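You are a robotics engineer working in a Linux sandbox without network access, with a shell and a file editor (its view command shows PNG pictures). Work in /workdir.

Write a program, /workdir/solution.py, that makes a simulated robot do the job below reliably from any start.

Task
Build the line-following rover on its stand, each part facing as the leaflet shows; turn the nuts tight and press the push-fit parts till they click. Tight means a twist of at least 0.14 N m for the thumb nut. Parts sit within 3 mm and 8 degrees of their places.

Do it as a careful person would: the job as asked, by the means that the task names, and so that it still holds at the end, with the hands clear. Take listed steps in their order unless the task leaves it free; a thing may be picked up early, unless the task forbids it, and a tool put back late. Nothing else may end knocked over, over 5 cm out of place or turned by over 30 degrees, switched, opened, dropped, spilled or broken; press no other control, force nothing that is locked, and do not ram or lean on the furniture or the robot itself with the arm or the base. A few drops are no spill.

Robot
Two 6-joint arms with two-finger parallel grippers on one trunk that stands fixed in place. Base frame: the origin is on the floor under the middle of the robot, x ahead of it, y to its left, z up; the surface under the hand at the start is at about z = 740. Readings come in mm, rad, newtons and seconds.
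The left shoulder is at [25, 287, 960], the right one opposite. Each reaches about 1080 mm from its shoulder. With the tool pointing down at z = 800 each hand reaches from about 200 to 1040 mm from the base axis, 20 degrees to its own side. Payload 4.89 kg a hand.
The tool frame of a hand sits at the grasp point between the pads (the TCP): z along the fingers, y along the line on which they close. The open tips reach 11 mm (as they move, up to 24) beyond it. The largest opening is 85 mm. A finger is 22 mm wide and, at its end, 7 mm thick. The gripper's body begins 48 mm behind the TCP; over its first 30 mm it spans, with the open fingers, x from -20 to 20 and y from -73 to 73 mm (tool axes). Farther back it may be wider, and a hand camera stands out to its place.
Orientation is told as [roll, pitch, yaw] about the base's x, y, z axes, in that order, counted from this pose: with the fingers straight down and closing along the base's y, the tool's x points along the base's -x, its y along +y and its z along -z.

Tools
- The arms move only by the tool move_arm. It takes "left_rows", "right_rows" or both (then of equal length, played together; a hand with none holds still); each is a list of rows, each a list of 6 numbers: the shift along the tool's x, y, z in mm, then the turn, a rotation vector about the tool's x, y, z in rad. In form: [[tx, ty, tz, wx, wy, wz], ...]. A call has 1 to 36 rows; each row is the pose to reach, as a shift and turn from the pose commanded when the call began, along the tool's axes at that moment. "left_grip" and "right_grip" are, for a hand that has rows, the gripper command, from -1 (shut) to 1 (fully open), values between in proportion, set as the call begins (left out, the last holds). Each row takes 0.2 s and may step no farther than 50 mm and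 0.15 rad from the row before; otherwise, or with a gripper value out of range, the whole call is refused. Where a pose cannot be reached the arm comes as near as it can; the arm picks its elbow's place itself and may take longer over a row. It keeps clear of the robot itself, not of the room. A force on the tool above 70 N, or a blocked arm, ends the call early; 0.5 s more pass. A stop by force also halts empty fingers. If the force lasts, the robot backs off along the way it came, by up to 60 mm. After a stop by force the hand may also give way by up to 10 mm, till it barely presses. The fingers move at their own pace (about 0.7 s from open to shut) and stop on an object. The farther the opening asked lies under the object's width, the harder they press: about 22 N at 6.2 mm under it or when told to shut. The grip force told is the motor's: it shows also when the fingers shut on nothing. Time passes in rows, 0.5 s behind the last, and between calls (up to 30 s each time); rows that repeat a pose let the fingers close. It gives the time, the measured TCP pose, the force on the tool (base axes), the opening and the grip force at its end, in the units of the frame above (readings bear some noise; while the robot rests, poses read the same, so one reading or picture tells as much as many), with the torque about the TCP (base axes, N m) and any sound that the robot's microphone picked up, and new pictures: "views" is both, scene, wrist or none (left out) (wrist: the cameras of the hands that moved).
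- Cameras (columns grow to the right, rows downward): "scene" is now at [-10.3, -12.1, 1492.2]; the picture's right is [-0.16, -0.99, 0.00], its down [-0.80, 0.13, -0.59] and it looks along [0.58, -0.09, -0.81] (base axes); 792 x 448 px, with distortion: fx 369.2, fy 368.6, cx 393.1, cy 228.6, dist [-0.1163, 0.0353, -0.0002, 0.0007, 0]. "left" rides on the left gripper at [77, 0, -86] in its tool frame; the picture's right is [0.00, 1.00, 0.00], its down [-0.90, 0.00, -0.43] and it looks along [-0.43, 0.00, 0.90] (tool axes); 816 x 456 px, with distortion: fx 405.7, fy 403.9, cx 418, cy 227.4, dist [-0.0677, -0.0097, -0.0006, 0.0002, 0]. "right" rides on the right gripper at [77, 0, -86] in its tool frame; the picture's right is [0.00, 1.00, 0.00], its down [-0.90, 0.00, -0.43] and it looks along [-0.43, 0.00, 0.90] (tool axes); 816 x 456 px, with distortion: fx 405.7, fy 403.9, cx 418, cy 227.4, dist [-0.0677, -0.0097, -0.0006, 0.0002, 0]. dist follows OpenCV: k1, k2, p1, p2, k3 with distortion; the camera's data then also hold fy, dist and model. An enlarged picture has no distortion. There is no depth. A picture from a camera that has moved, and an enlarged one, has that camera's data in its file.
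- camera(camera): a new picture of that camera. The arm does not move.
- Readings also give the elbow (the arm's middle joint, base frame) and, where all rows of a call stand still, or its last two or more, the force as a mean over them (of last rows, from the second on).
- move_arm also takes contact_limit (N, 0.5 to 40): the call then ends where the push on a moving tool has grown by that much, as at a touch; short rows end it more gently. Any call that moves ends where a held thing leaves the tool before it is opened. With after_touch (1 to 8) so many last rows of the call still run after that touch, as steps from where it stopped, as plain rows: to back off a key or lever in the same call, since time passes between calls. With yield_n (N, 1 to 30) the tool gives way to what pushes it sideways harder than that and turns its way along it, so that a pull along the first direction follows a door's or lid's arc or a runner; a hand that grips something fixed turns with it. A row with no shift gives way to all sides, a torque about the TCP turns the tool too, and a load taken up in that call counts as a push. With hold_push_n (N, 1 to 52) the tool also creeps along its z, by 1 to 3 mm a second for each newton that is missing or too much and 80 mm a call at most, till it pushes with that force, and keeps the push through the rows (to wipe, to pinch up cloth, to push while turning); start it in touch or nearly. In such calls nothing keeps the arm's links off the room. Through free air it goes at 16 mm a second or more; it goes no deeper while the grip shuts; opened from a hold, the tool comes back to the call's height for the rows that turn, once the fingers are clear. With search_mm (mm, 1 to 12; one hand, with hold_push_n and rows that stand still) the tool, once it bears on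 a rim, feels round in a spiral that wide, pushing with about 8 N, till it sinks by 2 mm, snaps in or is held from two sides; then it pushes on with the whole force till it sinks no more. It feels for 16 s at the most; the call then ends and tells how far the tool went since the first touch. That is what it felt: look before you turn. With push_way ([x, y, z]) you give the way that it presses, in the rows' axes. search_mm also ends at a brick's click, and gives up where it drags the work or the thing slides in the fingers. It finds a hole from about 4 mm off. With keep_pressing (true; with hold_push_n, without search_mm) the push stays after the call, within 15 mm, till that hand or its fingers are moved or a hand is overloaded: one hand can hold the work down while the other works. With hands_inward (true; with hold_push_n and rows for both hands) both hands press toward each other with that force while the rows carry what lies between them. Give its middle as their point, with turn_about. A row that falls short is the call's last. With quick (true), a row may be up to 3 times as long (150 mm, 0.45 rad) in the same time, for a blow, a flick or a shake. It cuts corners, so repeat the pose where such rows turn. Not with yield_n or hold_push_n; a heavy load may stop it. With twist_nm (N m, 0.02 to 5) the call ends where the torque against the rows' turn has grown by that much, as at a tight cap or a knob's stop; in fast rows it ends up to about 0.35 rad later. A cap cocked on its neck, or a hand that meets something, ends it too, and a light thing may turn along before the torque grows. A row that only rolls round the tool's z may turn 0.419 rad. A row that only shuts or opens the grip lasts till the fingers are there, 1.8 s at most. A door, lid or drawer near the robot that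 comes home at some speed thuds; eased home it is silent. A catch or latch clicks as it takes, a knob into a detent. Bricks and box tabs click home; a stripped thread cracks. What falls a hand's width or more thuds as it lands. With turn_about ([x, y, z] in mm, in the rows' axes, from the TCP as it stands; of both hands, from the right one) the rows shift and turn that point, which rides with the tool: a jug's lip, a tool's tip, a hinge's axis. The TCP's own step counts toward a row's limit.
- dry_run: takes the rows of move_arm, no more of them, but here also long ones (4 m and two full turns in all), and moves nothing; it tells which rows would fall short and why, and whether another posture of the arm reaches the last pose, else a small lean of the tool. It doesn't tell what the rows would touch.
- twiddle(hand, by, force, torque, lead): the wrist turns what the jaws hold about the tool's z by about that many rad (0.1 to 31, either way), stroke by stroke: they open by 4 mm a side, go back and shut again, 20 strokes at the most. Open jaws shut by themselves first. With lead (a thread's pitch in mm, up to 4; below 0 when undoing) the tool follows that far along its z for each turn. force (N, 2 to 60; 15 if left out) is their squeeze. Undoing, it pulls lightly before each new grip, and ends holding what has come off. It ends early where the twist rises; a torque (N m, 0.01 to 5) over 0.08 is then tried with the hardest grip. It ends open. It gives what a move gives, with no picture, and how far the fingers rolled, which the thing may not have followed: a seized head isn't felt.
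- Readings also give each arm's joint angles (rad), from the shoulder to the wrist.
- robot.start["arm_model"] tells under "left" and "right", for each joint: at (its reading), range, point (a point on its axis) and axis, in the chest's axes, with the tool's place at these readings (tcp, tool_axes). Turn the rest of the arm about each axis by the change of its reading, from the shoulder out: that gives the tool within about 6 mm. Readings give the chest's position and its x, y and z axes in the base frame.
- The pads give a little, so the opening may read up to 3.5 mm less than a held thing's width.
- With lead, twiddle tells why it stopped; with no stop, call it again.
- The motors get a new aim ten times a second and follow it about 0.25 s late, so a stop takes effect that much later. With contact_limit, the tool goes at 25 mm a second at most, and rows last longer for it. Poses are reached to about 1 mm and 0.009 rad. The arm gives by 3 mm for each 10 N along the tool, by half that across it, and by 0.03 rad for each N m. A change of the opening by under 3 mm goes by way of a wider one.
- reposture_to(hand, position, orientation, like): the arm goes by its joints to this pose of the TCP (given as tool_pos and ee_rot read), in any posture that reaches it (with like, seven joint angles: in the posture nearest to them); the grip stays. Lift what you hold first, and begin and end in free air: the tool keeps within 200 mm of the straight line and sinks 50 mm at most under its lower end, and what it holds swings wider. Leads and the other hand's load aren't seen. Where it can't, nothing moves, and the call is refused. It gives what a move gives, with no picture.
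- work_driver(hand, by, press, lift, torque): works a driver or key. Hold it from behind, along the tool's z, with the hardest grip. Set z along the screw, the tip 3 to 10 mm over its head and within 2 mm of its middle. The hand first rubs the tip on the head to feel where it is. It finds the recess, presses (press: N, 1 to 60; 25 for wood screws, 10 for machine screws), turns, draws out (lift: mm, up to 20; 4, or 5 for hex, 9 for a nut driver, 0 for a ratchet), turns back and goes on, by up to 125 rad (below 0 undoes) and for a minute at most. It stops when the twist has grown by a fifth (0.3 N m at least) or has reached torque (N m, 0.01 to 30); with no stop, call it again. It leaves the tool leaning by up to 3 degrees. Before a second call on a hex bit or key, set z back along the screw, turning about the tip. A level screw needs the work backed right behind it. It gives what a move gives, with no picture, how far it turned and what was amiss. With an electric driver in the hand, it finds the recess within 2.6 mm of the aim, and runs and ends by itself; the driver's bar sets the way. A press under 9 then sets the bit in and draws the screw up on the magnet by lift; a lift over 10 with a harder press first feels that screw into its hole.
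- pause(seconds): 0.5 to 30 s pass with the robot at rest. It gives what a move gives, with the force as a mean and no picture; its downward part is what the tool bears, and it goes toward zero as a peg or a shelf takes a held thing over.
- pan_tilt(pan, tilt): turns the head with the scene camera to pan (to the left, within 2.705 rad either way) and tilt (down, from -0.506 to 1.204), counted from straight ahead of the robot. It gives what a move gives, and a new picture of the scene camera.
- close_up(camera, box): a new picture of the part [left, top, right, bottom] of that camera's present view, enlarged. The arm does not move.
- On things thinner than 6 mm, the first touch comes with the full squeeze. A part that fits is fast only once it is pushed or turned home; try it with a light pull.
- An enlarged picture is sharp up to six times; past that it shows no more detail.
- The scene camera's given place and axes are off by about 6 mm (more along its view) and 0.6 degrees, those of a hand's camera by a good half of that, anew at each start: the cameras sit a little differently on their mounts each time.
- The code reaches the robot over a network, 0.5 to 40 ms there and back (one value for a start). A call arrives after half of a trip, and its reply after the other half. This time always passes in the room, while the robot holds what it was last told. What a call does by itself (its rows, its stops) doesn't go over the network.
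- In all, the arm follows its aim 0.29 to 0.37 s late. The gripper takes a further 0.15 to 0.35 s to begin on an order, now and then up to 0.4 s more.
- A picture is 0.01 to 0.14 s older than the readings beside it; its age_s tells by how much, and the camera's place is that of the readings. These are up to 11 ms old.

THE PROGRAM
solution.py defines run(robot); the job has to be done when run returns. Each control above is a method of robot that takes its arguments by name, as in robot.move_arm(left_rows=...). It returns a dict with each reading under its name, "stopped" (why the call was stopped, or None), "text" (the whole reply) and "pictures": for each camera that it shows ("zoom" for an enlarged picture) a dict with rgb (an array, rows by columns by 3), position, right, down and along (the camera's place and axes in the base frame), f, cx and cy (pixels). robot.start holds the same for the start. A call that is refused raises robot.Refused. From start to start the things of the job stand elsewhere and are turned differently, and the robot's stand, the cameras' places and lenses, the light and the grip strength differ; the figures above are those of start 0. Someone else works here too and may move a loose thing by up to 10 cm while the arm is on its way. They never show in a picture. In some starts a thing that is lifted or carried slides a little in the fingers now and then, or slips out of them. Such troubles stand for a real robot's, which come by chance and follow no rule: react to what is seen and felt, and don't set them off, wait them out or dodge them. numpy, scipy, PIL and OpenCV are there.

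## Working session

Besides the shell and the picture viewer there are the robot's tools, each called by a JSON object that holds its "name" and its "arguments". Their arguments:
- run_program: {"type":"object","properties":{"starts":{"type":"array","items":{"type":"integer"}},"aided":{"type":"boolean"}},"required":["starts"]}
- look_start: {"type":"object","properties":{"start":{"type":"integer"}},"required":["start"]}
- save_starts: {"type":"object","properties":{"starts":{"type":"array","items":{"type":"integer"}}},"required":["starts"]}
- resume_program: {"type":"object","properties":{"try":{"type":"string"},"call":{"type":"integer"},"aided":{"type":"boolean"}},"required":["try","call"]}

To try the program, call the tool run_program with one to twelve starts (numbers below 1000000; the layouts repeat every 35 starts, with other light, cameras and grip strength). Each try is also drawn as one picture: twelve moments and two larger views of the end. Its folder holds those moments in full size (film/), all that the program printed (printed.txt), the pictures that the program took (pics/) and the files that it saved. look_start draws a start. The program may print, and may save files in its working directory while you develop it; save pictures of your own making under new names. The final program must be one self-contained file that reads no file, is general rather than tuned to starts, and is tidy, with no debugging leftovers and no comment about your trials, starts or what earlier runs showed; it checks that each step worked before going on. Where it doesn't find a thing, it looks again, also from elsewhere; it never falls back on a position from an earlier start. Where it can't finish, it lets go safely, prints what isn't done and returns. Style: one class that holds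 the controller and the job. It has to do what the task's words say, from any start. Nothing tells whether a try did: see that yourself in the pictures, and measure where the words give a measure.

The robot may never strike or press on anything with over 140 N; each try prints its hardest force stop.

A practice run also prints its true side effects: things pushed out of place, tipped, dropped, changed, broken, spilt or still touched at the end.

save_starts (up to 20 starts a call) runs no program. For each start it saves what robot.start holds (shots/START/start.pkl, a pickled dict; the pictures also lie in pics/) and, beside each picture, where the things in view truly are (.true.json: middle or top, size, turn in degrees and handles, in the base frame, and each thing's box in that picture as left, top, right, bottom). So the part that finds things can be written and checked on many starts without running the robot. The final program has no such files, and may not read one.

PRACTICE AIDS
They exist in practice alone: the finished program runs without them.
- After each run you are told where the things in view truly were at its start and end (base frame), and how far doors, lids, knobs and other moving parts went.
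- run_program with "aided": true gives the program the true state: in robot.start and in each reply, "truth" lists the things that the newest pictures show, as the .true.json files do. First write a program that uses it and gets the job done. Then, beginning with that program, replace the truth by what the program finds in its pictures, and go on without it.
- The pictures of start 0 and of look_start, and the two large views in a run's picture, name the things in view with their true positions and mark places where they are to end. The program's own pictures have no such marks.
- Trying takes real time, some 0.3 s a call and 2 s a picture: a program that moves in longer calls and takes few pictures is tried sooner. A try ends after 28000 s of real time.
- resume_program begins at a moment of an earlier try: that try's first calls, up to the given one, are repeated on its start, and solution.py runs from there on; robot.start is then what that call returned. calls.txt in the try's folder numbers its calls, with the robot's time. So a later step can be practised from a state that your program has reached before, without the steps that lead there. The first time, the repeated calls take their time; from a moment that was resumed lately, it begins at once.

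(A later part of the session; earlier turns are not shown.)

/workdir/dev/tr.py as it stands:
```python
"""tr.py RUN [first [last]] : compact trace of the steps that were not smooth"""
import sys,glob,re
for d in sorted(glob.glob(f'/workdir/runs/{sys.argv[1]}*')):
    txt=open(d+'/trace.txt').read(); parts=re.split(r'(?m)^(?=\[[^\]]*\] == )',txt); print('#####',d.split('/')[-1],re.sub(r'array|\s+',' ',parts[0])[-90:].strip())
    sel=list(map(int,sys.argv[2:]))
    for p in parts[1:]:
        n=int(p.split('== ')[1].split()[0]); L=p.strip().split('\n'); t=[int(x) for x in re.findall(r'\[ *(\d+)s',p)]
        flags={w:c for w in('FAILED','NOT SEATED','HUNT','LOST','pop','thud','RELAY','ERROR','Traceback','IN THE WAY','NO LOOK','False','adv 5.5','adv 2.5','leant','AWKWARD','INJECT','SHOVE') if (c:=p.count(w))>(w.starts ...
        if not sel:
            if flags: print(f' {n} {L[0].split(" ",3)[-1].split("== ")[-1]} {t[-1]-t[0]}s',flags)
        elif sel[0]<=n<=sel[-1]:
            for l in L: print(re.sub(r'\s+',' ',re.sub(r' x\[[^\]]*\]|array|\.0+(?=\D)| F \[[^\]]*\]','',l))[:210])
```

{"name": "run_program", "arguments": {"starts": [15,19,13,16,6,10,18,0,3,12], "aided": true}}

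```text
start 15: the program ran to its end; ended at 2652 s after 1207 calls; force stops 0; side effects: none; picture: runs/026_start15/film.png
truly, at the start (base frame, mm): long spacer middle [734.0, 254.0, 763.0], turned -34.0 degrees; long spacer middle [860.0, 225.0, 755.0], turned -56.0 degrees; long spacer middle [975.0, 201.0, 755.0], turned 52.0 degrees; long spacer middle [834.0, 75.0, 746.0], turned -80.0 degrees; top deck middle [1012.0, 89.0, 755.0], turned -175.0 degrees; gear motor middle [569.0, -11.0, 751.0], turned -44.0 degrees; rover wheel middle [762.0, 82.0, 776.0], turned -180.0 degrees; line sensor middle [620.0, 299.0, 758.0], turned 47.0 degrees; gear motor middle [745.0, -161.0, 755.0], turned 102.0 degrees; rover wheel middle [740.0, -215.0, 776.0], turned -177.0 degrees; line sensor middle [682.0, -473.0, 750.0], turned 166.0 degrees; battery cell middle [536.0, 151.0, 749.0], turned 47.0 degrees; battery cell middle [658.0, 289.0, 757.0], turned -173.0 degrees; thumb nut middle [734.0, -486.0, 746.0], turned 173.0 degrees; thumb nut middle [760.0, -418.0, 754.0], turned -17.0 degrees; thumb nut middle [842.0, -406.0, 746.0], turned -11.0 degrees
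truly, at the end (base frame, mm): long spacer middle [682.0, -103.0, 787.0], turned 176.0 degrees; long spacer middle [757.0, -10.0, 787.0], turned -6.0 degrees; long spacer middle [758.0, -108.0, 787.0], turned 67.0 degrees; long spacer middle [681.0, -16.0, 787.0], turned -68.0 degrees; top deck middle [719.0, -59.0, 810.0], turned -90.0 degrees; gear motor middle [802.0, -16.0, 783.0], turned -90.0 degrees; rover wheel middle [814.0, 10.0, 783.0], turned 0.0 degrees; line sensor middle [652.0, -34.0, 782.0], turned 90.0 degrees; gear motor middle [802.0, -102.0, 783.0], turned -90.0 degrees; rover wheel middle [814.0, -129.0, 783.0], turned 1.0 degrees; line sensor middle [652.0, -86.0, 782.0], turned 90.0 degrees; battery cell middle [728.0, -42.0, 783.0], turned -90.0 degrees; battery cell middle [728.0, -76.0, 783.0], turned -90.0 degrees; thumb nut middle [758.0, -108.0, 817.0], turned -12.0 degrees; thumb nut middle [682.0, -16.0, 817.0], turned -178.0 degrees; thumb nut middle [758.0, -10.0, 817.0], turned -36.0 degrees
Traceback (most recent call last):
  File "solution.py", line 2036, in run
    try: b.build()
         ~~~~~~~^^
  File "solution.py", line 1890, in build
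    while self.to_do and self.do(self.to_do[0]):
                         ~~~~~~~^^^^^^^^^^^^^^^
  File "solution.py", line 2028, in _dev_do
    try: ok=_real_do(step)
            ~~~~~~~~^^^^^^
  File "solution.py", line 1916, in g
    t=time.process_time(); r=f(self,*a,**k); _CPU[name]=_CPU.get(name,0)+time.process_time()-t
                             ~^^^^^^^^^^^^^
  File "solution.py", line 1874, in do
    if self.confirm(part) and self.work_on(part, step):
                              ~~~~~~~~~~~~^^^^^^^^^^^^
  File "solution.py", line 1847, in work_on
    if self.make_way(part, step, plan) or not self.grasp(part, plan):
       ~~~~~~~~~~~~~^^^^^^^^^^^^^^^^^^
  File "solution.py", line 1837, in make_way
    if (other is not part and not self.confirm(other)) or shift(other, avoid):
                                                          ~~~~~^^^^^^^^^^^^^^
  File "solution.py", line 1784, in relay
    self.put_down(plan.hand, shifted(plan.goal, -3 * Z))
    ~~~~~~~~~~~~~^^^^^^^^^^^^^^^^^^^^^^^^^^^^^^^^^^^^^^^
  File "solution.py", line 1917, in g
    if after: after(self,r,pre,*a,**k)
              ~~~~~^^^^^^^^^^^^^^^^^^^
  File "solution.py", line 1971, in <lambda>
    _wrap('put_down',lambda s,r,p,*a: _say(' put down',s.loose[-1].kind.name,_brief(s.loose[-1].pose)))
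                                                       ~~~~~~~^^^^
IndexError: list index out of range
real 3721 s; {'FAILED': 12, 'NOT SEATED': 2, 'HUNT': 11, 'LOST': 11, 'thud': 2, 'RELAY': 30, 'PROD': 6, 'Traceback': 1, 'INJECT': 9, 'AWKWARD': 3, 'SHOVE': 2}

start 19: the program ran to its end; ended at 3687 s after 1781 calls; force stops 0; side effects: rover motor right on the floor; picture: runs/026_start19/film.png
truly, at the start (base frame, mm): long spacer middle [628.0, 340.0, 763.0], turned -149.0 degrees; long spacer middle [863.0, 303.0, 755.0], turned -102.0 degrees; long spacer middle [689.0, 306.0, 763.0], turned -4.0 degrees; long spacer middle [703.0, 202.0, 763.0], turned 178.0 degrees; top deck middle [954.0, 269.0, 755.0], turned 71.0 degrees; gear motor middle [618.0, 152.0, 759.0], turned 164.0 degrees; rover wheel middle [756.0, 144.0, 776.0], turned -177.0 degrees; line sensor middle [589.0, 62.0, 750.0], turned 47.0 degrees; gear motor middle [581.0, -23.0, 751.0], turned 11.0 degrees; rover wheel middle [740.0, -165.0, 776.0], turned -175.0 degrees; line sensor middle [668.0, -376.0, 758.0], turned 16.0 degrees; battery cell middle [706.0, 83.0, 749.0], turned 111.0 degrees; battery cell middle [544.0, 335.0, 749.0], turned -26.0 degrees; thumb nut middle [576.0, -224.0, 754.0], turned 53.0 degrees; thumb nut middle [828.0, -103.0, 746.0], turned 42.0 degrees; thumb nut middle [657.0, -114.0, 746.0], turned 179.0 degrees
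truly, at the end (base frame, mm): long spacer middle [758.0, -58.0, 787.0], turned 106.0 degrees; long spacer middle [758.0, 39.0, 787.0], turned -174.0 degrees; long spacer middle [683.0, -54.0, 787.0], turned 114.0 degrees; long spacer middle [682.0, 34.0, 787.0], turned -43.0 degrees; top deck middle [720.0, -10.0, 810.0], turned -90.0 degrees; gear motor middle [802.0, 34.0, 783.0], turned -90.0 degrees; rover wheel middle [814.0, 60.0, 783.0], turned 180.0 degrees; line sensor middle [652.0, 16.0, 782.0], turned 90.0 degrees; gear motor middle [136.0, -501.0, 10.0], turned 78.0 degrees; rover wheel middle [657.0, -189.0, 776.0], turned 179.0 degrees; line sensor middle [652.0, -36.0, 782.0], turned 90.0 degrees; battery cell middle [728.0, 7.0, 784.0], turned 90.0 degrees; battery cell middle [728.0, -27.0, 784.0], turned 90.0 degrees; thumb nut middle [758.0, -59.0, 817.0], turned -144.0 degrees; thumb nut middle [682.0, -54.0, 817.0], turned -28.0 degrees; thumb nut middle [682.0, 34.0, 817.0], turned -118.0 degrees
failed 1 blue motor
failed 3 wheel
The rover is built.
real 4398 s; {'FAILED': 15, 'NOT SEATED': 4, 'HUNT': 19, 'LOST': 12, 'thud': 2, 'RELAY': 13, 'PROD': 11, 'INJECT': 12, 'AWKWARD': 1}

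start 13: the program ran to its end; ended at 2303 s after 1152 calls; force stops 0; side effects: none; picture: runs/026_start13/film.png
truly, at the start (base frame, mm): long spacer middle [933.0, 318.0, 755.0], turned -79.0 degrees; long spacer middle [751.0, 343.0, 763.0], turned -96.0 degrees; long spacer middle [529.0, 218.0, 755.0], turned -108.0 degrees; long spacer middle [809.0, 222.0, 746.0], turned 86.0 degrees; top deck middle [876.0, 198.0, 760.0], turned -90.0 degrees; gear motor middle [578.0, 0.0, 751.0], turned 48.0 degrees; rover wheel middle [738.0, 160.0, 776.0], turned -175.0 degrees; line sensor middle [810.0, 285.0, 747.0], turned -77.0 degrees; gear motor middle [575.0, -313.0, 755.0], turned 85.0 degrees; rover wheel middle [758.0, -173.0, 776.0], turned -177.0 degrees; line sensor middle [867.0, -335.0, 750.0], turned -20.0 degrees; battery cell middle [981.0, 195.0, 749.0], turned 36.0 degrees; battery cell middle [638.0, 193.0, 757.0], turned -148.0 degrees; thumb nut middle [859.0, -247.0, 746.0], turned -53.0 degrees; thumb nut middle [815.0, -264.0, 754.0], turned -116.0 degrees; thumb nut middle [864.0, -186.0, 746.0], turned 92.0 degrees
truly, at the end (base frame, mm): long spacer middle [759.0, -59.0, 787.0], turned -39.0 degrees; long spacer middle [758.0, 39.0, 787.0], turned -142.0 degrees; long spacer middle [683.0, -55.0, 787.0], turned 86.0 degrees; long spacer middle [682.0, 34.0, 787.0], turned 45.0 degrees; top deck middle [721.0, -10.0, 810.0], turned -90.0 degrees; gear motor middle [802.0, 34.0, 783.0], turned -90.0 degrees; rover wheel middle [814.0, 60.0, 783.0], turned 179.0 degrees; line sensor middle [652.0, 16.0, 782.0], turned 91.0 degrees; gear motor middle [803.0, -52.0, 783.0], turned -90.0 degrees; rover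 wheel middle [815.0, -79.0, 783.0], turned 178.0 degrees; line sensor middle [653.0, -36.0, 782.0], turned 90.0 degrees; battery cell middle [729.0, -27.0, 783.0], turned -90.0 degrees; battery cell middle [728.0, 7.0, 784.0], turned -90.0 degrees; thumb nut middle [758.0, 40.0, 817.0], turned -13.0 degrees; thumb nut middle [759.0, -58.0, 817.0], turned 165.0 degrees; thumb nut middle [683.0, -54.0, 817.0], turned -71.0 degrees
The rover is built.
real 2756 s; {'FAILED': 12, 'HUNT': 9, 'LOST': 9, 'thud': 5, 'RELAY': 7, 'PROD': 4, 'INJECT': 8}

start 16: the program ran to its end; ended at 2956 s after 1336 calls; force stops 0; side effects: none; picture: runs/026_start16/film.png
truly, at the start (base frame, mm): long spacer middle [594.0, 214.0, 763.0], turned 138.0 degrees; long spacer middle [758.0, 239.0, 763.0], turned -24.0 degrees; long spacer middle [797.0, 94.0, 746.0], turned -91.0 degrees; long spacer middle [536.0, 141.0, 755.0], turned 111.0 degrees; top deck middle [928.0, 259.0, 755.0], turned 35.0 degrees; gear motor middle [700.0, 192.0, 759.0], turned -21.0 degrees; rover wheel middle [727.0, 93.0, 776.0], turned -180.0 degrees; line sensor middle [817.0, 242.0, 750.0], turned -85.0 degrees; gear motor middle [732.0, -462.0, 755.0], turned 161.0 degrees; rover wheel middle [740.0, -215.0, 776.0], turned -178.0 degrees; line sensor middle [702.0, -269.0, 758.0], turned 178.0 degrees; battery cell middle [584.0, -46.0, 749.0], turned -153.0 degrees; battery cell middle [576.0, 279.0, 757.0], turned -9.0 degrees; thumb nut middle [851.0, -229.0, 746.0], turned -11.0 degrees; thumb nut middle [860.0, -170.0, 746.0], turned -93.0 degrees; thumb nut middle [864.0, -357.0, 746.0], turned 115.0 degrees
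truly, at the end (base frame, mm): long spacer middle [713.0, 25.0, 746.0], turned -91.0 degrees; long spacer middle [757.0, -10.0, 787.0], turned -1.0 degrees; long spacer middle [682.0, -16.0, 787.0], turned 18.0 degrees; long spacer middle [683.0, -104.0, 787.0], turned 108.0 degrees; top deck middle [720.0, -60.0, 810.0], turned -89.0 degrees; gear motor middle [802.0, -16.0, 783.0], turned -89.0 degrees; rover wheel middle [813.0, 11.0, 783.0], turned -179.0 degrees; line sensor middle [653.0, -87.0, 782.0], turned -89.0 degrees; gear motor middle [803.0, -102.0, 783.0], turned -89.0 degrees; rover wheel middle [815.0, -128.0, 783.0], turned -180.0 degrees; line sensor middle [652.0, -35.0, 782.0], turned 90.0 degrees; battery cell middle [728.0, -43.0, 784.0], turned -85.0 degrees; battery cell middle [728.0, -77.0, 783.0], turned 92.0 degrees; thumb nut middle [757.0, -10.0, 817.0], turned 117.0 degrees; thumb nut middle [683.0, -104.0, 817.0], turned 77.0 degrees; thumb nut middle [759.0, -108.0, 817.0], turned -56.0 degrees
failed 11 spacer
The rover is built.
real 3570 s; {'FAILED': 25, 'HUNT': 13, 'LOST': 13, 'RELAY': 10, 'PROD': 5, 'INJECT': 12, 'AWKWARD': 2}

start 6: the program ran to its end; ended at 4760 s after 2092 calls; force stops 0; side effects: none; picture: runs/026_start6/film.png
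truly, at the start (base frame, mm): long spacer middle [582.0, 40.0, 755.0], turned -30.0 degrees; long spacer middle [724.0, 80.0, 755.0], turned -56.0 degrees; long spacer middle [410.0, 250.0, 746.0], turned 89.0 degrees; long spacer middle [843.0, 217.0, 755.0], turned -78.0 degrees; top deck middle [727.0, 163.0, 760.0], turned -172.0 degrees; gear motor middle [441.0, 158.0, 759.0], turned -18.0 degrees; rover wheel middle [590.0, 95.0, 776.0], turned -177.0 degrees; line sensor middle [784.0, 268.0, 750.0], turned -43.0 degrees; gear motor middle [425.0, -145.0, 755.0], turned 58.0 degrees; rover wheel middle [575.0, -209.0, 776.0], turned -176.0 degrees; line sensor middle [510.0, -458.0, 747.0], turned -55.0 degrees; battery cell middle [509.0, 298.0, 757.0], turned 58.0 degrees; battery cell middle [447.0, 69.0, 757.0], turned 15.0 degrees; thumb nut middle [671.0, -356.0, 746.0], turned 93.0 degrees; thumb nut middle [528.0, -319.0, 754.0], turned -132.0 degrees; thumb nut middle [729.0, -451.0, 746.0], turned -44.0 degrees
truly, at the end (base frame, mm): long spacer middle [532.0, -16.0, 787.0], turned 75.0 degrees; long spacer middle [532.0, -104.0, 787.0], turned -68.0 degrees; long spacer middle [607.0, -109.0, 787.0], turned 130.0 degrees; long spacer middle [607.0, -11.0, 787.0], turned -21.0 degrees; top deck middle [570.0, -61.0, 810.0], turned -90.0 degrees; gear motor middle [651.0, -17.0, 783.0], turned -90.0 degrees; rover wheel middle [663.0, 9.0, 783.0], turned 180.0 degrees; line sensor middle [501.0, -34.0, 782.0], turned -90.0 degrees; gear motor middle [651.0, -103.0, 783.0], turned -90.0 degrees; rover wheel middle [663.0, -130.0, 783.0], turned 1.0 degrees; line sensor middle [501.0, -86.0, 782.0], turned 90.0 degrees; battery cell middle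 [577.0, -77.0, 783.0], turned 90.0 degrees; battery cell middle [577.0, -43.0, 784.0], turned -90.0 degrees; thumb nut middle [531.0, -104.0, 817.0], turned -158.0 degrees; thumb nut middle [531.0, -16.0, 817.0], turned 21.0 degrees; thumb nut middle [607.0, -11.0, 817.0], turned -28.0 degrees
failed 16 thumb nut
The rover is built.
real 4985 s; {'FAILED': 22, 'HUNT': 27, 'LOST': 19, 'thud': 1, 'RELAY': 25, 'PROD': 7, 'INJECT': 14}

start 10: the program ran to its end; ended at 3523 s after 1641 calls; force stops 0; side effects: spares kit servo was pushed out of place; picture: runs/026_start10/film.png
truly, at the start (base frame, mm): long spacer middle [757.0, 106.0, 755.0], turned -150.0 degrees; long spacer middle [451.0, 74.0, 755.0], turned -50.0 degrees; long spacer middle [458.0, 275.0, 755.0], turned -149.0 degrees; long spacer middle [573.0, 337.0, 763.0], turned 116.0 degrees; top deck middle [772.0, 202.0, 760.0], turned 93.0 degrees; gear motor middle [903.0, 254.0, 751.0], turned 83.0 degrees; rover wheel middle [640.0, 145.0, 776.0], turned -177.0 degrees; line sensor middle [438.0, 144.0, 750.0], turned -94.0 degrees; gear motor middle [559.0, -448.0, 751.0], turned 133.0 degrees; rover wheel middle [640.0, -165.0, 776.0], turned -174.0 degrees; line sensor middle [476.0, -424.0, 750.0], turned -16.0 degrees; battery cell middle [484.0, 347.0, 757.0], turned -153.0 degrees; battery cell middle [643.0, 326.0, 757.0], turned 60.0 degrees; thumb nut middle [512.0, -227.0, 754.0], turned 68.0 degrees; thumb nut middle [733.0, -432.0, 746.0], turned 116.0 degrees; thumb nut middle [463.0, -228.0, 751.0], turned 91.0 degrees
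truly, at the end (base frame, mm): long spacer middle [658.0, -58.0, 787.0], turned 52.0 degrees; long spacer middle [568.0, 35.0, 787.0], turned 68.0 degrees; long spacer middle [582.0, -54.0, 787.0], turned 139.0 degrees; long spacer middle [658.0, 40.0, 787.0], turned 105.0 degrees; top deck middle [620.0, -9.0, 810.0], turned -90.0 degrees; gear motor middle [702.0, 34.0, 783.0], turned -90.0 degrees; rover wheel middle [714.0, 60.0, 783.0], turned 179.0 degrees; line sensor middle [552.0, 17.0, 782.0], turned -90.0 degrees; gear motor middle [702.0, -52.0, 783.0], turned -90.0 degrees; rover wheel middle [714.0, -79.0, 783.0], turned 180.0 degrees; line sensor middle [552.0, -35.0, 782.0], turned 89.0 degrees; battery cell middle [628.0, -26.0, 784.0], turned -91.0 degrees; battery cell middle [628.0, 8.0, 783.0], turned -90.0 degrees; thumb nut middle [582.0, 35.0, 817.0], turned -79.0 degrees; thumb nut middle [658.0, -58.0, 817.0], turned -10.0 degrees; thumb nut middle [658.0, 40.0, 817.0], turned 156.0 degrees
failed 8 spacer
The rover is built.
real 3955 s; {'FAILED': 17, 'HUNT': 26, 'LOST': 12, 'thud': 1, 'RELAY': 12, 'PROD': 4, 'INJECT': 11, 'AWKWARD': 1}

start 18: the program ran to its end; ended at 3177 s after 1497 calls; force stops 0; side effects: none; picture: runs/026_start18/film.png
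truly, at the start (base frame, mm): long spacer middle [739.0, 399.0, 763.0], turned -156.0 degrees; long spacer middle [553.0, 292.0, 763.0], turned 28.0 degrees; long spacer middle [777.0, 317.0, 755.0], turned 71.0 degrees; long spacer middle [505.0, 306.0, 746.0], turned -88.0 degrees; top deck middle [984.0, 247.0, 756.0], turned 174.0 degrees; gear motor middle [523.0, 246.0, 759.0], turned -90.0 degrees; rover wheel middle [685.0, 223.0, 776.0], turned -177.0 degrees; line sensor middle [806.0, 436.0, 750.0], turned -44.0 degrees; gear motor middle [520.0, -285.0, 758.0], turned 146.0 degrees; rover wheel middle [690.0, -65.0, 776.0], turned -178.0 degrees; line sensor middle [816.0, -102.0, 750.0], turned 17.0 degrees; battery cell middle [593.0, 424.0, 757.0], turned -28.0 degrees; battery cell middle [525.0, 120.0, 749.0], turned -160.0 degrees; thumb nut middle [617.0, -145.0, 754.0], turned -36.0 degrees; thumb nut middle [662.0, -119.0, 754.0], turned -170.0 degrees; thumb nut middle [781.0, -275.0, 746.0], turned 99.0 degrees
truly, at the end (base frame, mm): long spacer middle [707.0, 40.0, 787.0], turned 130.0 degrees; long spacer middle [632.0, 134.0, 787.0], turned 162.0 degrees; long spacer middle [708.0, 139.0, 787.0], turned 148.0 degrees; long spacer middle [632.0, 46.0, 787.0], turned 67.0 degrees; top deck middle [669.0, 91.0, 810.0], turned -90.0 degrees; gear motor middle [752.0, 132.0, 783.0], turned -90.0 degrees; rover wheel middle [764.0, 159.0, 783.0], turned 180.0 degrees; line sensor middle [602.0, 64.0, 782.0], turned -90.0 degrees; gear motor middle [751.0, 46.0, 783.0], turned -91.0 degrees; rover wheel middle [763.0, 20.0, 783.0], turned 179.0 degrees; line sensor middle [602.0, 116.0, 782.0], turned 89.0 degrees; battery cell middle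 [678.0, 73.0, 783.0], turned -90.0 degrees; thumb nut middle [632.0, 134.0, 817.0], turned 118.0 degrees; thumb nut middle [631.0, 46.0, 817.0], turned 93.0 degrees; thumb nut middle [707.0, 41.0, 817.0], turned -21.0 degrees; thumb nut middle [708.0, 139.0, 817.0], turned -12.0 degrees
The rover is built.
real 3530 s; {'FAILED': 15, 'HUNT': 16, 'LOST': 15, 'thud': 1, 'RELAY': 16, 'PROD': 6, 'INJECT': 15}

start 0: the program ran to its end; ended at 3405 s after 1567 calls; force stops 1, the hardest at 70 N; side effects: none; picture: runs/026_start0/film.png
truly, at the start (base frame, mm): long spacer middle [440.0, 47.0, 755.0], turned -31.0 degrees; long spacer middle [716.0, 307.0, 755.0], turned 11.0 degrees; long spacer middle [451.0, 333.0, 763.0], turned 57.0 degrees; long spacer middle [437.0, 86.0, 755.0], turned 141.0 degrees; top deck middle [841.0, 284.0, 755.0], turned -81.0 degrees; gear motor middle [400.0, 141.0, 750.0], turned -52.0 degrees; rover wheel middle [590.0, 145.0, 776.0], turned -174.0 degrees; line sensor middle [436.0, 295.0, 758.0], turned -158.0 degrees; gear motor middle [495.0, -305.0, 759.0], turned -179.0 degrees; rover wheel middle [590.0, -165.0, 776.0], turned -175.0 degrees; line sensor middle [397.0, -91.0, 750.0], turned -79.0 degrees; battery cell middle [644.0, 245.0, 757.0], turned 152.0 degrees; battery cell middle [426.0, 0.0, 749.0], turned -65.0 degrees; thumb nut middle [669.0, -150.0, 746.0], turned -95.0 degrees; thumb nut middle [555.0, -357.0, 754.0], turned 36.0 degrees; thumb nut middle [677.0, -315.0, 746.0], turned -126.0 degrees
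truly, at the end (base frame, mm): long spacer middle [532.0, 34.0, 787.0], turned 99.0 degrees; long spacer middle [608.0, 39.0, 787.0], turned -99.0 degrees; long spacer middle [607.0, -59.0, 787.0], turned 99.0 degrees; long spacer middle [532.0, -53.0, 787.0], turned 108.0 degrees; top deck middle [570.0, -9.0, 810.0], turned -90.0 degrees; gear motor middle [652.0, 33.0, 783.0], turned -90.0 degrees; rover wheel middle [664.0, 60.0, 783.0], turned 180.0 degrees; line sensor middle [501.0, -35.0, 782.0], turned -90.0 degrees; gear motor middle [651.0, -53.0, 783.0], turned -90.0 degrees; rover wheel middle [664.0, -79.0, 783.0], turned -180.0 degrees; line sensor middle [502.0, 17.0, 782.0], turned -90.0 degrees; battery cell middle [577.0, -27.0, 784.0], turned -90.0 degrees; battery cell middle [578.0, 7.0, 784.0], turned -90.0 degrees; thumb nut middle [532.0, 34.0, 817.0], turned 120.0 degrees; thumb nut middle [607.0, -59.0, 817.0], turned 174.0 degrees; thumb nut middle [608.0, 39.0, 817.0], turned 115.0 degrees
failed 18 sonar
The rover is built.
real 4295 s; {'FAILED': 17, 'HUNT': 16, 'LOST': 13, 'thud': 1, 'RELAY': 15, 'PROD': 4, 'INJECT': 10}

start 3: the program ran to its end; ended at 7609 s after 3553 calls; force stops 0; side effects: none; picture: runs/026_start3/film.png
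truly, at the start (base frame, mm): long spacer middle [840.0, 514.0, 755.0], turned -66.0 degrees; long spacer middle [586.0, 173.0, 755.0], turned -90.0 degrees; long spacer middle [566.0, 506.0, 755.0], turned 109.0 degrees; long spacer middle [577.0, 306.0, 763.0], turned 3.0 degrees; top deck middle [998.0, 359.0, 755.0], turned 43.0 degrees; gear motor middle [560.0, 129.0, 751.0], turned 103.0 degrees; rover wheel middle [740.0, 295.0, 776.0], turned -178.0 degrees; line sensor middle [889.0, 518.0, 750.0], turned -20.0 degrees; gear motor middle [562.0, -95.0, 757.0], turned -69.0 degrees; rover wheel middle [740.0, -15.0, 776.0], turned -175.0 degrees; line sensor middle [843.0, -213.0, 750.0], turned -27.0 degrees; battery cell middle [869.0, 351.0, 749.0], turned 143.0 degrees; battery cell middle [585.0, 448.0, 757.0], turned 15.0 degrees; thumb nut middle [548.0, -177.0, 746.0], turned -9.0 degrees; thumb nut middle [833.0, 16.0, 746.0], turned -108.0 degrees; thumb nut middle [590.0, 13.0, 754.0], turned 83.0 degrees
truly, at the end (base frame, mm): long spacer middle [840.0, 514.0, 755.0], turned -66.0 degrees; long spacer middle [670.0, 148.0, 750.0], turned -25.0 degrees; long spacer middle [566.0, 506.0, 755.0], turned 109.0 degrees; long spacer middle [695.0, 85.0, 750.0], turned 129.0 degrees; top deck middle [694.0, 136.0, 788.0], turned -76.0 degrees; gear motor middle [659.0, -77.0, 758.0], turned -3.0 degrees; rover wheel middle [671.0, -75.0, 785.0], turned -110.0 degrees; line sensor middle [680.0, 173.0, 754.0], turned 89.0 degrees; gear motor middle [857.0, 193.0, 762.0], turned -65.0 degrees; rover wheel middle [809.0, 18.0, 755.0], turned 124.0 degrees; line sensor middle [678.0, 115.0, 751.0], turned -65.0 degrees; battery cell middle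 [734.0, 113.0, 753.0], turned 95.0 degrees; battery cell middle [736.0, 159.0, 787.0], turned -113.0 degrees; thumb nut middle [548.0, -177.0, 746.0], turned -9.0 degrees; thumb nut middle [840.0, -4.0, 746.0], turned -108.0 degrees; thumb nut middle [590.0, 13.0, 754.0], turned 83.0 degrees
failed 3 wheel
failed 5 cell
failed 6 line sensor
failed 7 line sensor
failed 8 spacer
failed 9 spacer
failed 10 spacer
failed 11 spacer
failed 12 deck
Not done: deck, thumb nut, thumb nut, thumb nut, thumb nut, controller, sonar, mast
real 7888 s; {'FAILED': 29, 'NOT SEATED': 22, 'HUNT': 36, 'LOST': 6, 'pop': 1, 'thud': 2, 'RELAY': 33, 'PROD': 31, 'ERROR': 3, 'INJECT': 6, 'AWKWARD': 1, 'SHOVE': 3}

start 12: the program ran to its end; ended at 2639 s after 1210 calls; force stops 1, the hardest at 70 N; side effects: none; picture: runs/026_start12/film.png
truly, at the start (base frame, mm): long spacer middle [454.0, 447.0, 755.0], turned 69.0 degrees; long spacer middle [442.0, 340.0, 755.0], turned 82.0 degrees; long spacer middle [692.0, 437.0, 763.0], turned -17.0 degrees; long spacer middle [767.0, 382.0, 755.0], turned 125.0 degrees; top deck middle [881.0, 261.0, 758.0], turned -165.0 degrees; gear motor middle [759.0, 443.0, 751.0], turned -108.0 degrees; rover wheel middle [653.0, 238.0, 776.0], turned -175.0 degrees; line sensor middle [496.0, 107.0, 750.0], turned -26.0 degrees; gear motor middle [474.0, 5.0, 751.0], turned 80.0 degrees; rover wheel middle [640.0, -65.0, 776.0], turned -175.0 degrees; line sensor middle [761.0, -255.0, 750.0], turned 29.0 degrees; battery cell middle [504.0, 464.0, 755.0], turned -2.0 degrees; battery cell middle [500.0, 272.0, 757.0], turned -29.0 degrees; thumb nut middle [523.0, -101.0, 754.0], turned -64.0 degrees; thumb nut middle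 [629.0, 1.0, 746.0], turned -55.0 degrees; thumb nut middle [457.0, -284.0, 746.0], turned -66.0 degrees
truly, at the end (base frame, mm): long spacer middle [659.0, 41.0, 787.0], turned 56.0 degrees; long spacer middle [658.0, 139.0, 787.0], turned 8.0 degrees; long spacer middle [583.0, 46.0, 787.0], turned -146.0 degrees; top deck middle [620.0, 90.0, 810.0], turned -90.0 degrees; gear motor middle [702.0, 134.0, 783.0], turned -90.0 degrees; rover wheel middle [714.0, 160.0, 783.0], turned 180.0 degrees; line sensor middle [552.0, 116.0, 782.0], turned -90.0 degrees; gear motor middle [703.0, 48.0, 783.0], turned -90.0 degrees; rover wheel middle [714.0, 21.0, 783.0], turned 9.0 degrees; line sensor middle [552.0, 64.0, 782.0], turned -90.0 degrees; battery cell middle [628.0, 73.0, 783.0], turned -90.0 degrees; battery cell middle [628.0, 107.0, 784.0], turned -90.0 degrees; thumb nut middle [583.0, 46.0, 817.0], turned 7.0 degrees; thumb nut middle [582.0, 134.0, 817.0], turned 54.0 degrees; thumb nut middle [659.0, 41.0, 817.0], turned 122.0 degrees; thumb nut middle [658.0, 139.0, 817.0], turned -76.0 degrees
The rover is built.
real 3162 s; {'FAILED': 12, 'HUNT': 12, 'LOST': 10, 'thud': 4, 'RELAY': 8, 'PROD': 6, 'INJECT': 10}
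```

```bash
cd /workdir && python dev/tr.py 026_start19 1 1 | cut -c1-200 | head -40
```

```text
##### 026_start19 3.87, 3.47, 0.06, -0.05, -0.09, -0.33]))] missing {} weak [('spacer', np.float64(0.31))]
[ 782s c184] == 1 blue motor
[ 792s c189] locate blue motor True [581.4 -23.4 751.3] z[0. 0. 1.] moved [0.76 0.02] views [50, 51] share 0.72 TRUE gear motor d[0 0 0] tilt 0
[ 794s c189] plan right w 21.6 open 34.6 cost 0 take z [-0. -0. -1.] goal [794.4 -53.5 805.8] z[ 0. -0. -1.] spare 275
[ 806s c195] take w 20.5 [-0.4 0. 0.03 0.21 0.31 0.03] view 52
[ 810s c198] . {} d [675.9 -41.2 879.3] w 29.6 ['heard: thud']
[ 810s c198] INJECT blue motor [680.2 -34.7 857.1] z[0. 0.01 1. ] rel [-54. -24. 85.]
[ 813s c200] TRAVEL FAILED right [793.9 -53.6 818.8] z[ 0.01 0. -1. ] from [676.1 -40.2 908.1] z[-0. -0. -1.]
[ 814s c201] LOST blue motor [680.4 -33.7 885.9] z[0. 0.01 1. ]
[1092s c277] HUNT blue motor [680.43 -33.69 885.95] missing 1 []
[1446s c353] HUNT blue motor [801.95 -53.53 783.7 ] missing 1 []
[1446s c353] STEP FAILED
```

```bash
cd /workdir && python dev/tr.py 026_start3 2 3 | cut -c1-220 | head -50
```

```text
##### 026_start3 -0.13, 0.21])), ('right',  ([ 2.31, 2.17, -1.38, 0.02, -0.16, 0. ]))] missing {} weak []
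[1126s c366] == 2 wheel
[1144s c373] locate wheel True [740. 295.9 775.6] z[ 0.19 -0. 0.98] moved [0.88 3.1 ] views [79, 80] share 0.63 TRUE rover wheel d[ 0 -1 0] tilt 90
[1146s c373] plan left w 56 open 69 cost 0 take z [-0. 0. -1.] goal [814.4 212.7 796.9] z[-0. -0. -1.] spare 235
[1146s c373] PROD wheel ('left', '[814.5 236.4 803.2] z[-0. -0.3 -0.96]') share 0.63
[1157s c380] take w 54.8 [-0.3 0. 0.92 -0.11 0.04 -0.04] view 81
[1164s c383] aim held [-0.15 -0.07 0.07 0. 0.34 -0.03] base [ 0.43 0.16 0.16 -0.01 -0.04 0.11] view 82
[1173s c389] adv 2.7 [-0.3 15.4 -0.7] 4.7:-0 [-0.2 4.7 -0.1] w 54.8
[1178s c392] adv 4.5 [-0.2 4.7 -0.1] 3.8:-0 3.8:0 2.7:-0 [-0.5 2.7 -0.2] w 54.8
[1184s c396] PROD wheel ('left', '[814.4 236.4 803.4] z[-0. -0.3 -0.95]') share 0.73
[1191s c399] adv 4.5 [ 0.2 16.3 -0.2] -0.4:-0!snap!touch [ 2. -0.4 0.6] w 0.2
[1204s c406] seated view 85 [ 0.07 0.54 0.27 0.56 -0.01 0.24] share 0.7 owed 0 base [-0.16 -0.41 -0.47 -0.04 0.01 -0.97]
[1205s c406] == 3 wheel
[1225s c412] locate wheel True [739.9 -16.3 775.2] z[-0.31 0.01 0.95] moved [0.65 0.02] views [86, 87] share 0.65 TRUE rover wheel d[0 1 1] tilt 90
[1226s c412] plan left w 56 open 69 cost 0 take z [ 0. -0.01 -1. ] goal [812.8 64.6 797.1] z[-0. -0. -1.] spare 117
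[1226s c412] PROD wheel ('right', '[812.4 40.9 803.5] z[ 0. 0.29 -0.96]') share 0.65
[1245s c420] take w 54.5 [-0.38 0. 0.09 0.23 -0.04 -0.02] view 88
[1249s c423] INJECT wheel [809.8 47.4 799.9] z[-0. 0. 1.] rel [ 75. -92. 28.]
[1251s c425] TRAVEL FAILED left [812.4 44.4 797.2] z[ 0. -0. -1.] from [809.7 43.8 843. ] z[ 0. -0. -1.]
[1252s c426] LOST wheel [809.8 46.4 829.4] z[-0. 0. 1.]
[1267s c433] HUNT wheel [809.82 46.4 829.38] missing 0 [('[788.2 52.3 752.4] z[-0.09 -0.99 -0.11]', np.float64(0.52), 'TRUE rover wheel d[ 0 0 -1] tilt 6')]
[1284s c438] locate wheel True [788.2 52.4 752. ] z[-0.51 -0.85 -0.09] moved [0.43 3.12] views [92, 93] share 0.76 TRUE rover wheel d[ 0 0 -1] tilt 6
[1294s c438] plan right w 56 open 69 cost 0.4 take z [ 0.17 0.76 -0.63] goal [812.6 52.9 795.3] z[ 0.01 0.7 -0.71] spare 58
[1294s c438] PROD wheel ('right', '[812.4 40.9 803.5] z[ 0. 0.29 -0.96]') share 0.76
[1310s c447] take w 56.1 [ 0.18 0. -0.45 -0.07 -0.03 0.03] view 94
[1321s c451] aim held [-0.14 -0.18 0.21 -0.07 -0.04 -0.07] base [ 1.97 -2.33 -0.39 0.27 0.05 1.03] view 95
[1328s c457] adv 2.7 [ -0.8 -15.2 -0.3] 5.7:-0!touch [-1.2 -5.7 -0.1] w 56.1
[1329s c458] adv 4.5 [-1.2 -5.7 -0.1] 4.9:1(-3,0,-0) [-0.6 -4.9 0.2] w 56.1
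[1334s c462] PROD wheel ('right', '[815.1 43.8 802.8] z[-0. 0.3 -0.95]') share -0.12
[1339s c465] adv 4.5 [ 1.4 -16.6 0.8] -6:-0 [0.6 6. 0.2] w 0.0
[1353s c474] NOT SEATED view 98 [ 0.18 0.92 -1.1 2.75 0.06 0.13] share -0.15 owed 1 base [-0.52 0.37 0.33 -0.02 0.11 0.97]
[1365s c478] locate wheel True [809.7 60.9 752.6] z[ 0.52 -0.85 -0.11] moved [30.91 1.7 ] views [99, 100] share 0.81 TRUE rover wheel d[0 0 1] tilt 173
[1372s c478] plan NONE
[1378s c478] plan NONE
[1388s c478] RELAY left w 56 open 69 cost 0.3 take z [-0.01 0.13 -0.99] goal [665.2 -61. 775.4] z[ 0. -0. -1.] spare 78
[1404s c485] take w 55.8 [ 0.09 0. -0.04 -0.03 -0.08 0.19] view 101
[1414s c489] . {'contact_limit': 3} d [-150.5 -105.7 -27.2] w 55.8 ['touch']
[1416s c491] put down wheel [664.6 -61.7 759.1] z[ 0. -1. -0.]
[1438s c498] locate wheel True [664.6 -60.8 756.4] z[-0.02 -1. -0. ] moved [2.92 0. ] views [102, 103] share 0.77 TRUE rover wheel d[0 0 2] tilt 180
[1450s c498] plan NONE
[1458s c498] plan NONE
[1462s c498] RELAY right w 56 open 69 cost 0.8 take z [ 0.6 -0.36 -0.71] goal [842.5 -49. 782.9] z[ 0.71 -0. -0.71] spare 86
[1477s c507] take w 54.6 [ 0.13 0. 0.67 0. -0.11 -0.13] view 104
[1487s c511] . {'contact_limit': 3} d [841.2 -47.9 780.1] w 54.6 ['touch']
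[1489s c513] put down wheel [856.2 -47.8 767.8] z[ 0. 0. -1.]
[1498s c517] locate wheel True [855.9 -47.7 767.2] z[0. 0.44 0.9 ] moved [0.76 0. ] views [105, 106] share 0.79 TRUE rover wheel d[-1 0 0] tilt 90
[1498s c517] plan right w 56 open 69 cost 0 take z [-0. 0. -1.] goal [815.7 69.2 796.7] z[-0. 0. -1.] spare 43
[1499s c517] PROD wheel ('right', '[816.2 45.5 803. ] z[-0.01 0.3 -0.96]') share 0.79
[1506s c523] take w 54.8 [-0.39 0. 0.2 -0. 0.14 0.26] view 107
[1512s c526] aim held [-0.26 -0.19 0.19 -0. 0.06 -0.24] base [ 2.26 -0.65 0.03 -0.02 0.01 0.11] view 108
```

```bash
cd /workdir && python dev/tr.py 026_start3 3 3 | cut -c1-200 | sed -n '37,72p'
```

```text
[1499s c517] PROD wheel ('right', '[816.2 45.5 803. ] z[-0.01 0.3 -0.96]') share 0.79
[1506s c523] take w 54.8 [-0.39 0. 0.2 -0. 0.14 0.26] view 107
[1512s c526] aim held [-0.26 -0.19 0.19 -0. 0.06 -0.24] base [ 2.26 -0.65 0.03 -0.02 0.01 0.11] view 108
[1515s c528] adv 2.7 [ 0.3 -14.7 -0.2] 5.2:-0 [-0.8 -5.2 -0.1] w 54.8
[1516s c529] adv 4.5 [-0.8 -5.2 -0.1] 3.2:1 [-0.5 -3.2 1.1] w 54.8
[1520s c533] PROD wheel ('right', '[820.7 46.6 803.3] z[-0.02 0.3 -0.96]') share -0.48
[1526s c537] adv 4.5 [ -0.2 -16.2 2. ] -6.4:-0 [-0.7 6.4 1.3] w 0.3
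[1539s c546] NOT SEATED view 111 [-0.99 0.72 -0.42 -0.55 -0.01 -0.91] share -0.27 owed 1 base [ 1.72 3.68 -0.47 -0.03 0.09 -1.85]
[1547s c550] locate wheel True [816.9 39. 755.9] z[ 0.09 -0.96 0.26] moved [41.08 1.31] views [112, 113] share 0.79 TRUE rover wheel d[0 0 1] tilt 165
[1550s c550] plan NONE
[1555s c550] plan NONE
[1561s c550] RELAY right w 56 open 69 cost 0.3 take z [ 0.01 0.5 -0.86] goal [667.8 -46.8 787.5] z[ 0. -0.71 -0.71] spare 104
[1575s c559] take w 55.3 [-0.21 0. 0.34 0.03 0.15 -0.08] view 114
[1581s c562] . {'contact_limit': 3} d [-153. -92.5 -17.6] w 55.3 ['touch']
[1582s c564] put down wheel [667.8 -58.6 775.8] z[-0. 0. 1.]
[1595s c569] locate wheel True [668.5 -58.8 775.6] z[-0.15 0. 0.99] moved [0.74 0. ] views [115, 116] share 0.73 TRUE rover wheel d[0 2 0] tilt 90
[1597s c569] plan left w 56 open 69 cost 0 take z [ 0. -0. -1.] goal [818.8 71.3 796.4] z[-0. -0. -1.] spare 149
[1597s c569] PROD wheel ('right', '[819.5 47.6 802.7] z[-0.01 0.3 -0.96]') share 0.73
[1613s c582] take w 54.7 [-0.52 0. 0.42 0.23 -0.27 -0.2 ] view 117
[1619s c585] aim held [-0.07 -0.03 -0.04 -0. -0.11 0.12] base [-1.64 -2.51 -0.02 0.02 -0.02 0.04] view 118
[1626s c591] adv 2.7 [ 0.1 -14.3 -0.1] 5.8:-0 [-0. -5.8 -0.6] w 54.7
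[1627s c592] adv 4.5 [-0. -5.8 -0.6] 2.5:-0 [ 0.8 -2.5 0.1] w 53.6
[1631s c596] PROD wheel ('right', '[815.7 43.9 802.4] z[-0. 0.3 -0.96]') share -0.18
[1640s c602] adv 4.5 [ 0.6 -15.8 -0.4] -5.8:2 [-0.7 5.8 -0.7] w 0.0
[1657s c611] NOT SEATED view 121 [ 0.42 1.33 -3.87 0.24 -0.01 3.48] share -0.32 owed 1 base [ 1.71 3.3 -0.24 -0.02 0.12 -2.14]
[1698s c618] locate wheel True [817.4 76.6 771.3] z[-0.31 0.06 0.95] moved [13.7 0.22] views [122, 123, 124] share 0.73 TRUE rover wheel d[0 1 0] tilt 90
[1717s c618] plan right w 56 open 69 cost 0.8 take z [-0.21 0.76 -0.61] goal [814.1 54.9 795.3] z[ 0.02 0.71 -0.71] spare 24
[1718s c618] PROD wheel ('right', '[813.8 44.3 802.1] z[ 0.01 0.3 -0.96]') share 0.73
[1732s c626] take w 56.1 [-0.76 0. 0.06 -0. -0.24 0.03] view 125
[1738s c629] aim held [ 0.54 0.08 0.66 -0.21 2.26 0.2 ] base [ 0.01 0.53 0.07 -0.03 -0.03 -0.28] view 126
[1744s c635] adv 2.7 [ -0.6 -14.4 0.5] 6.4:1 [-0.1 -6.4 -0.4] w 56.1
[1745s c636] adv 4.5 [-0.1 -6.4 -0.4] 2.6:-1 [ 0.9 -2.6 -0.8] w 56.1
[1749s c640] PROD wheel ('right', '[812.3 43.6 802.1] z[ 0.01 0.3 -0.96]') share -0.04
[1756s c644] adv 4.5 [ -1.3 -14.4 0. ] -5.8:-0 [-0.1 5.8 -0.3] w 0.0
[1770s c653] NOT SEATED view 129 [ 0.49 0.89 -1.51 0.88 -0.06 1.65] share -0.49 owed 1 base [ 1.09 1.38 -0.57 -0.02 0.27 -0.86]
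[1803s c659] locate wheel False [811.3 38.8 762. ] z[-0.21 0.97 -0.14] moved [35.96 1.62] views [130, 131, 132] share -0.23 TRUE rover wheel d[-3 -9 -4] tilt 161
```

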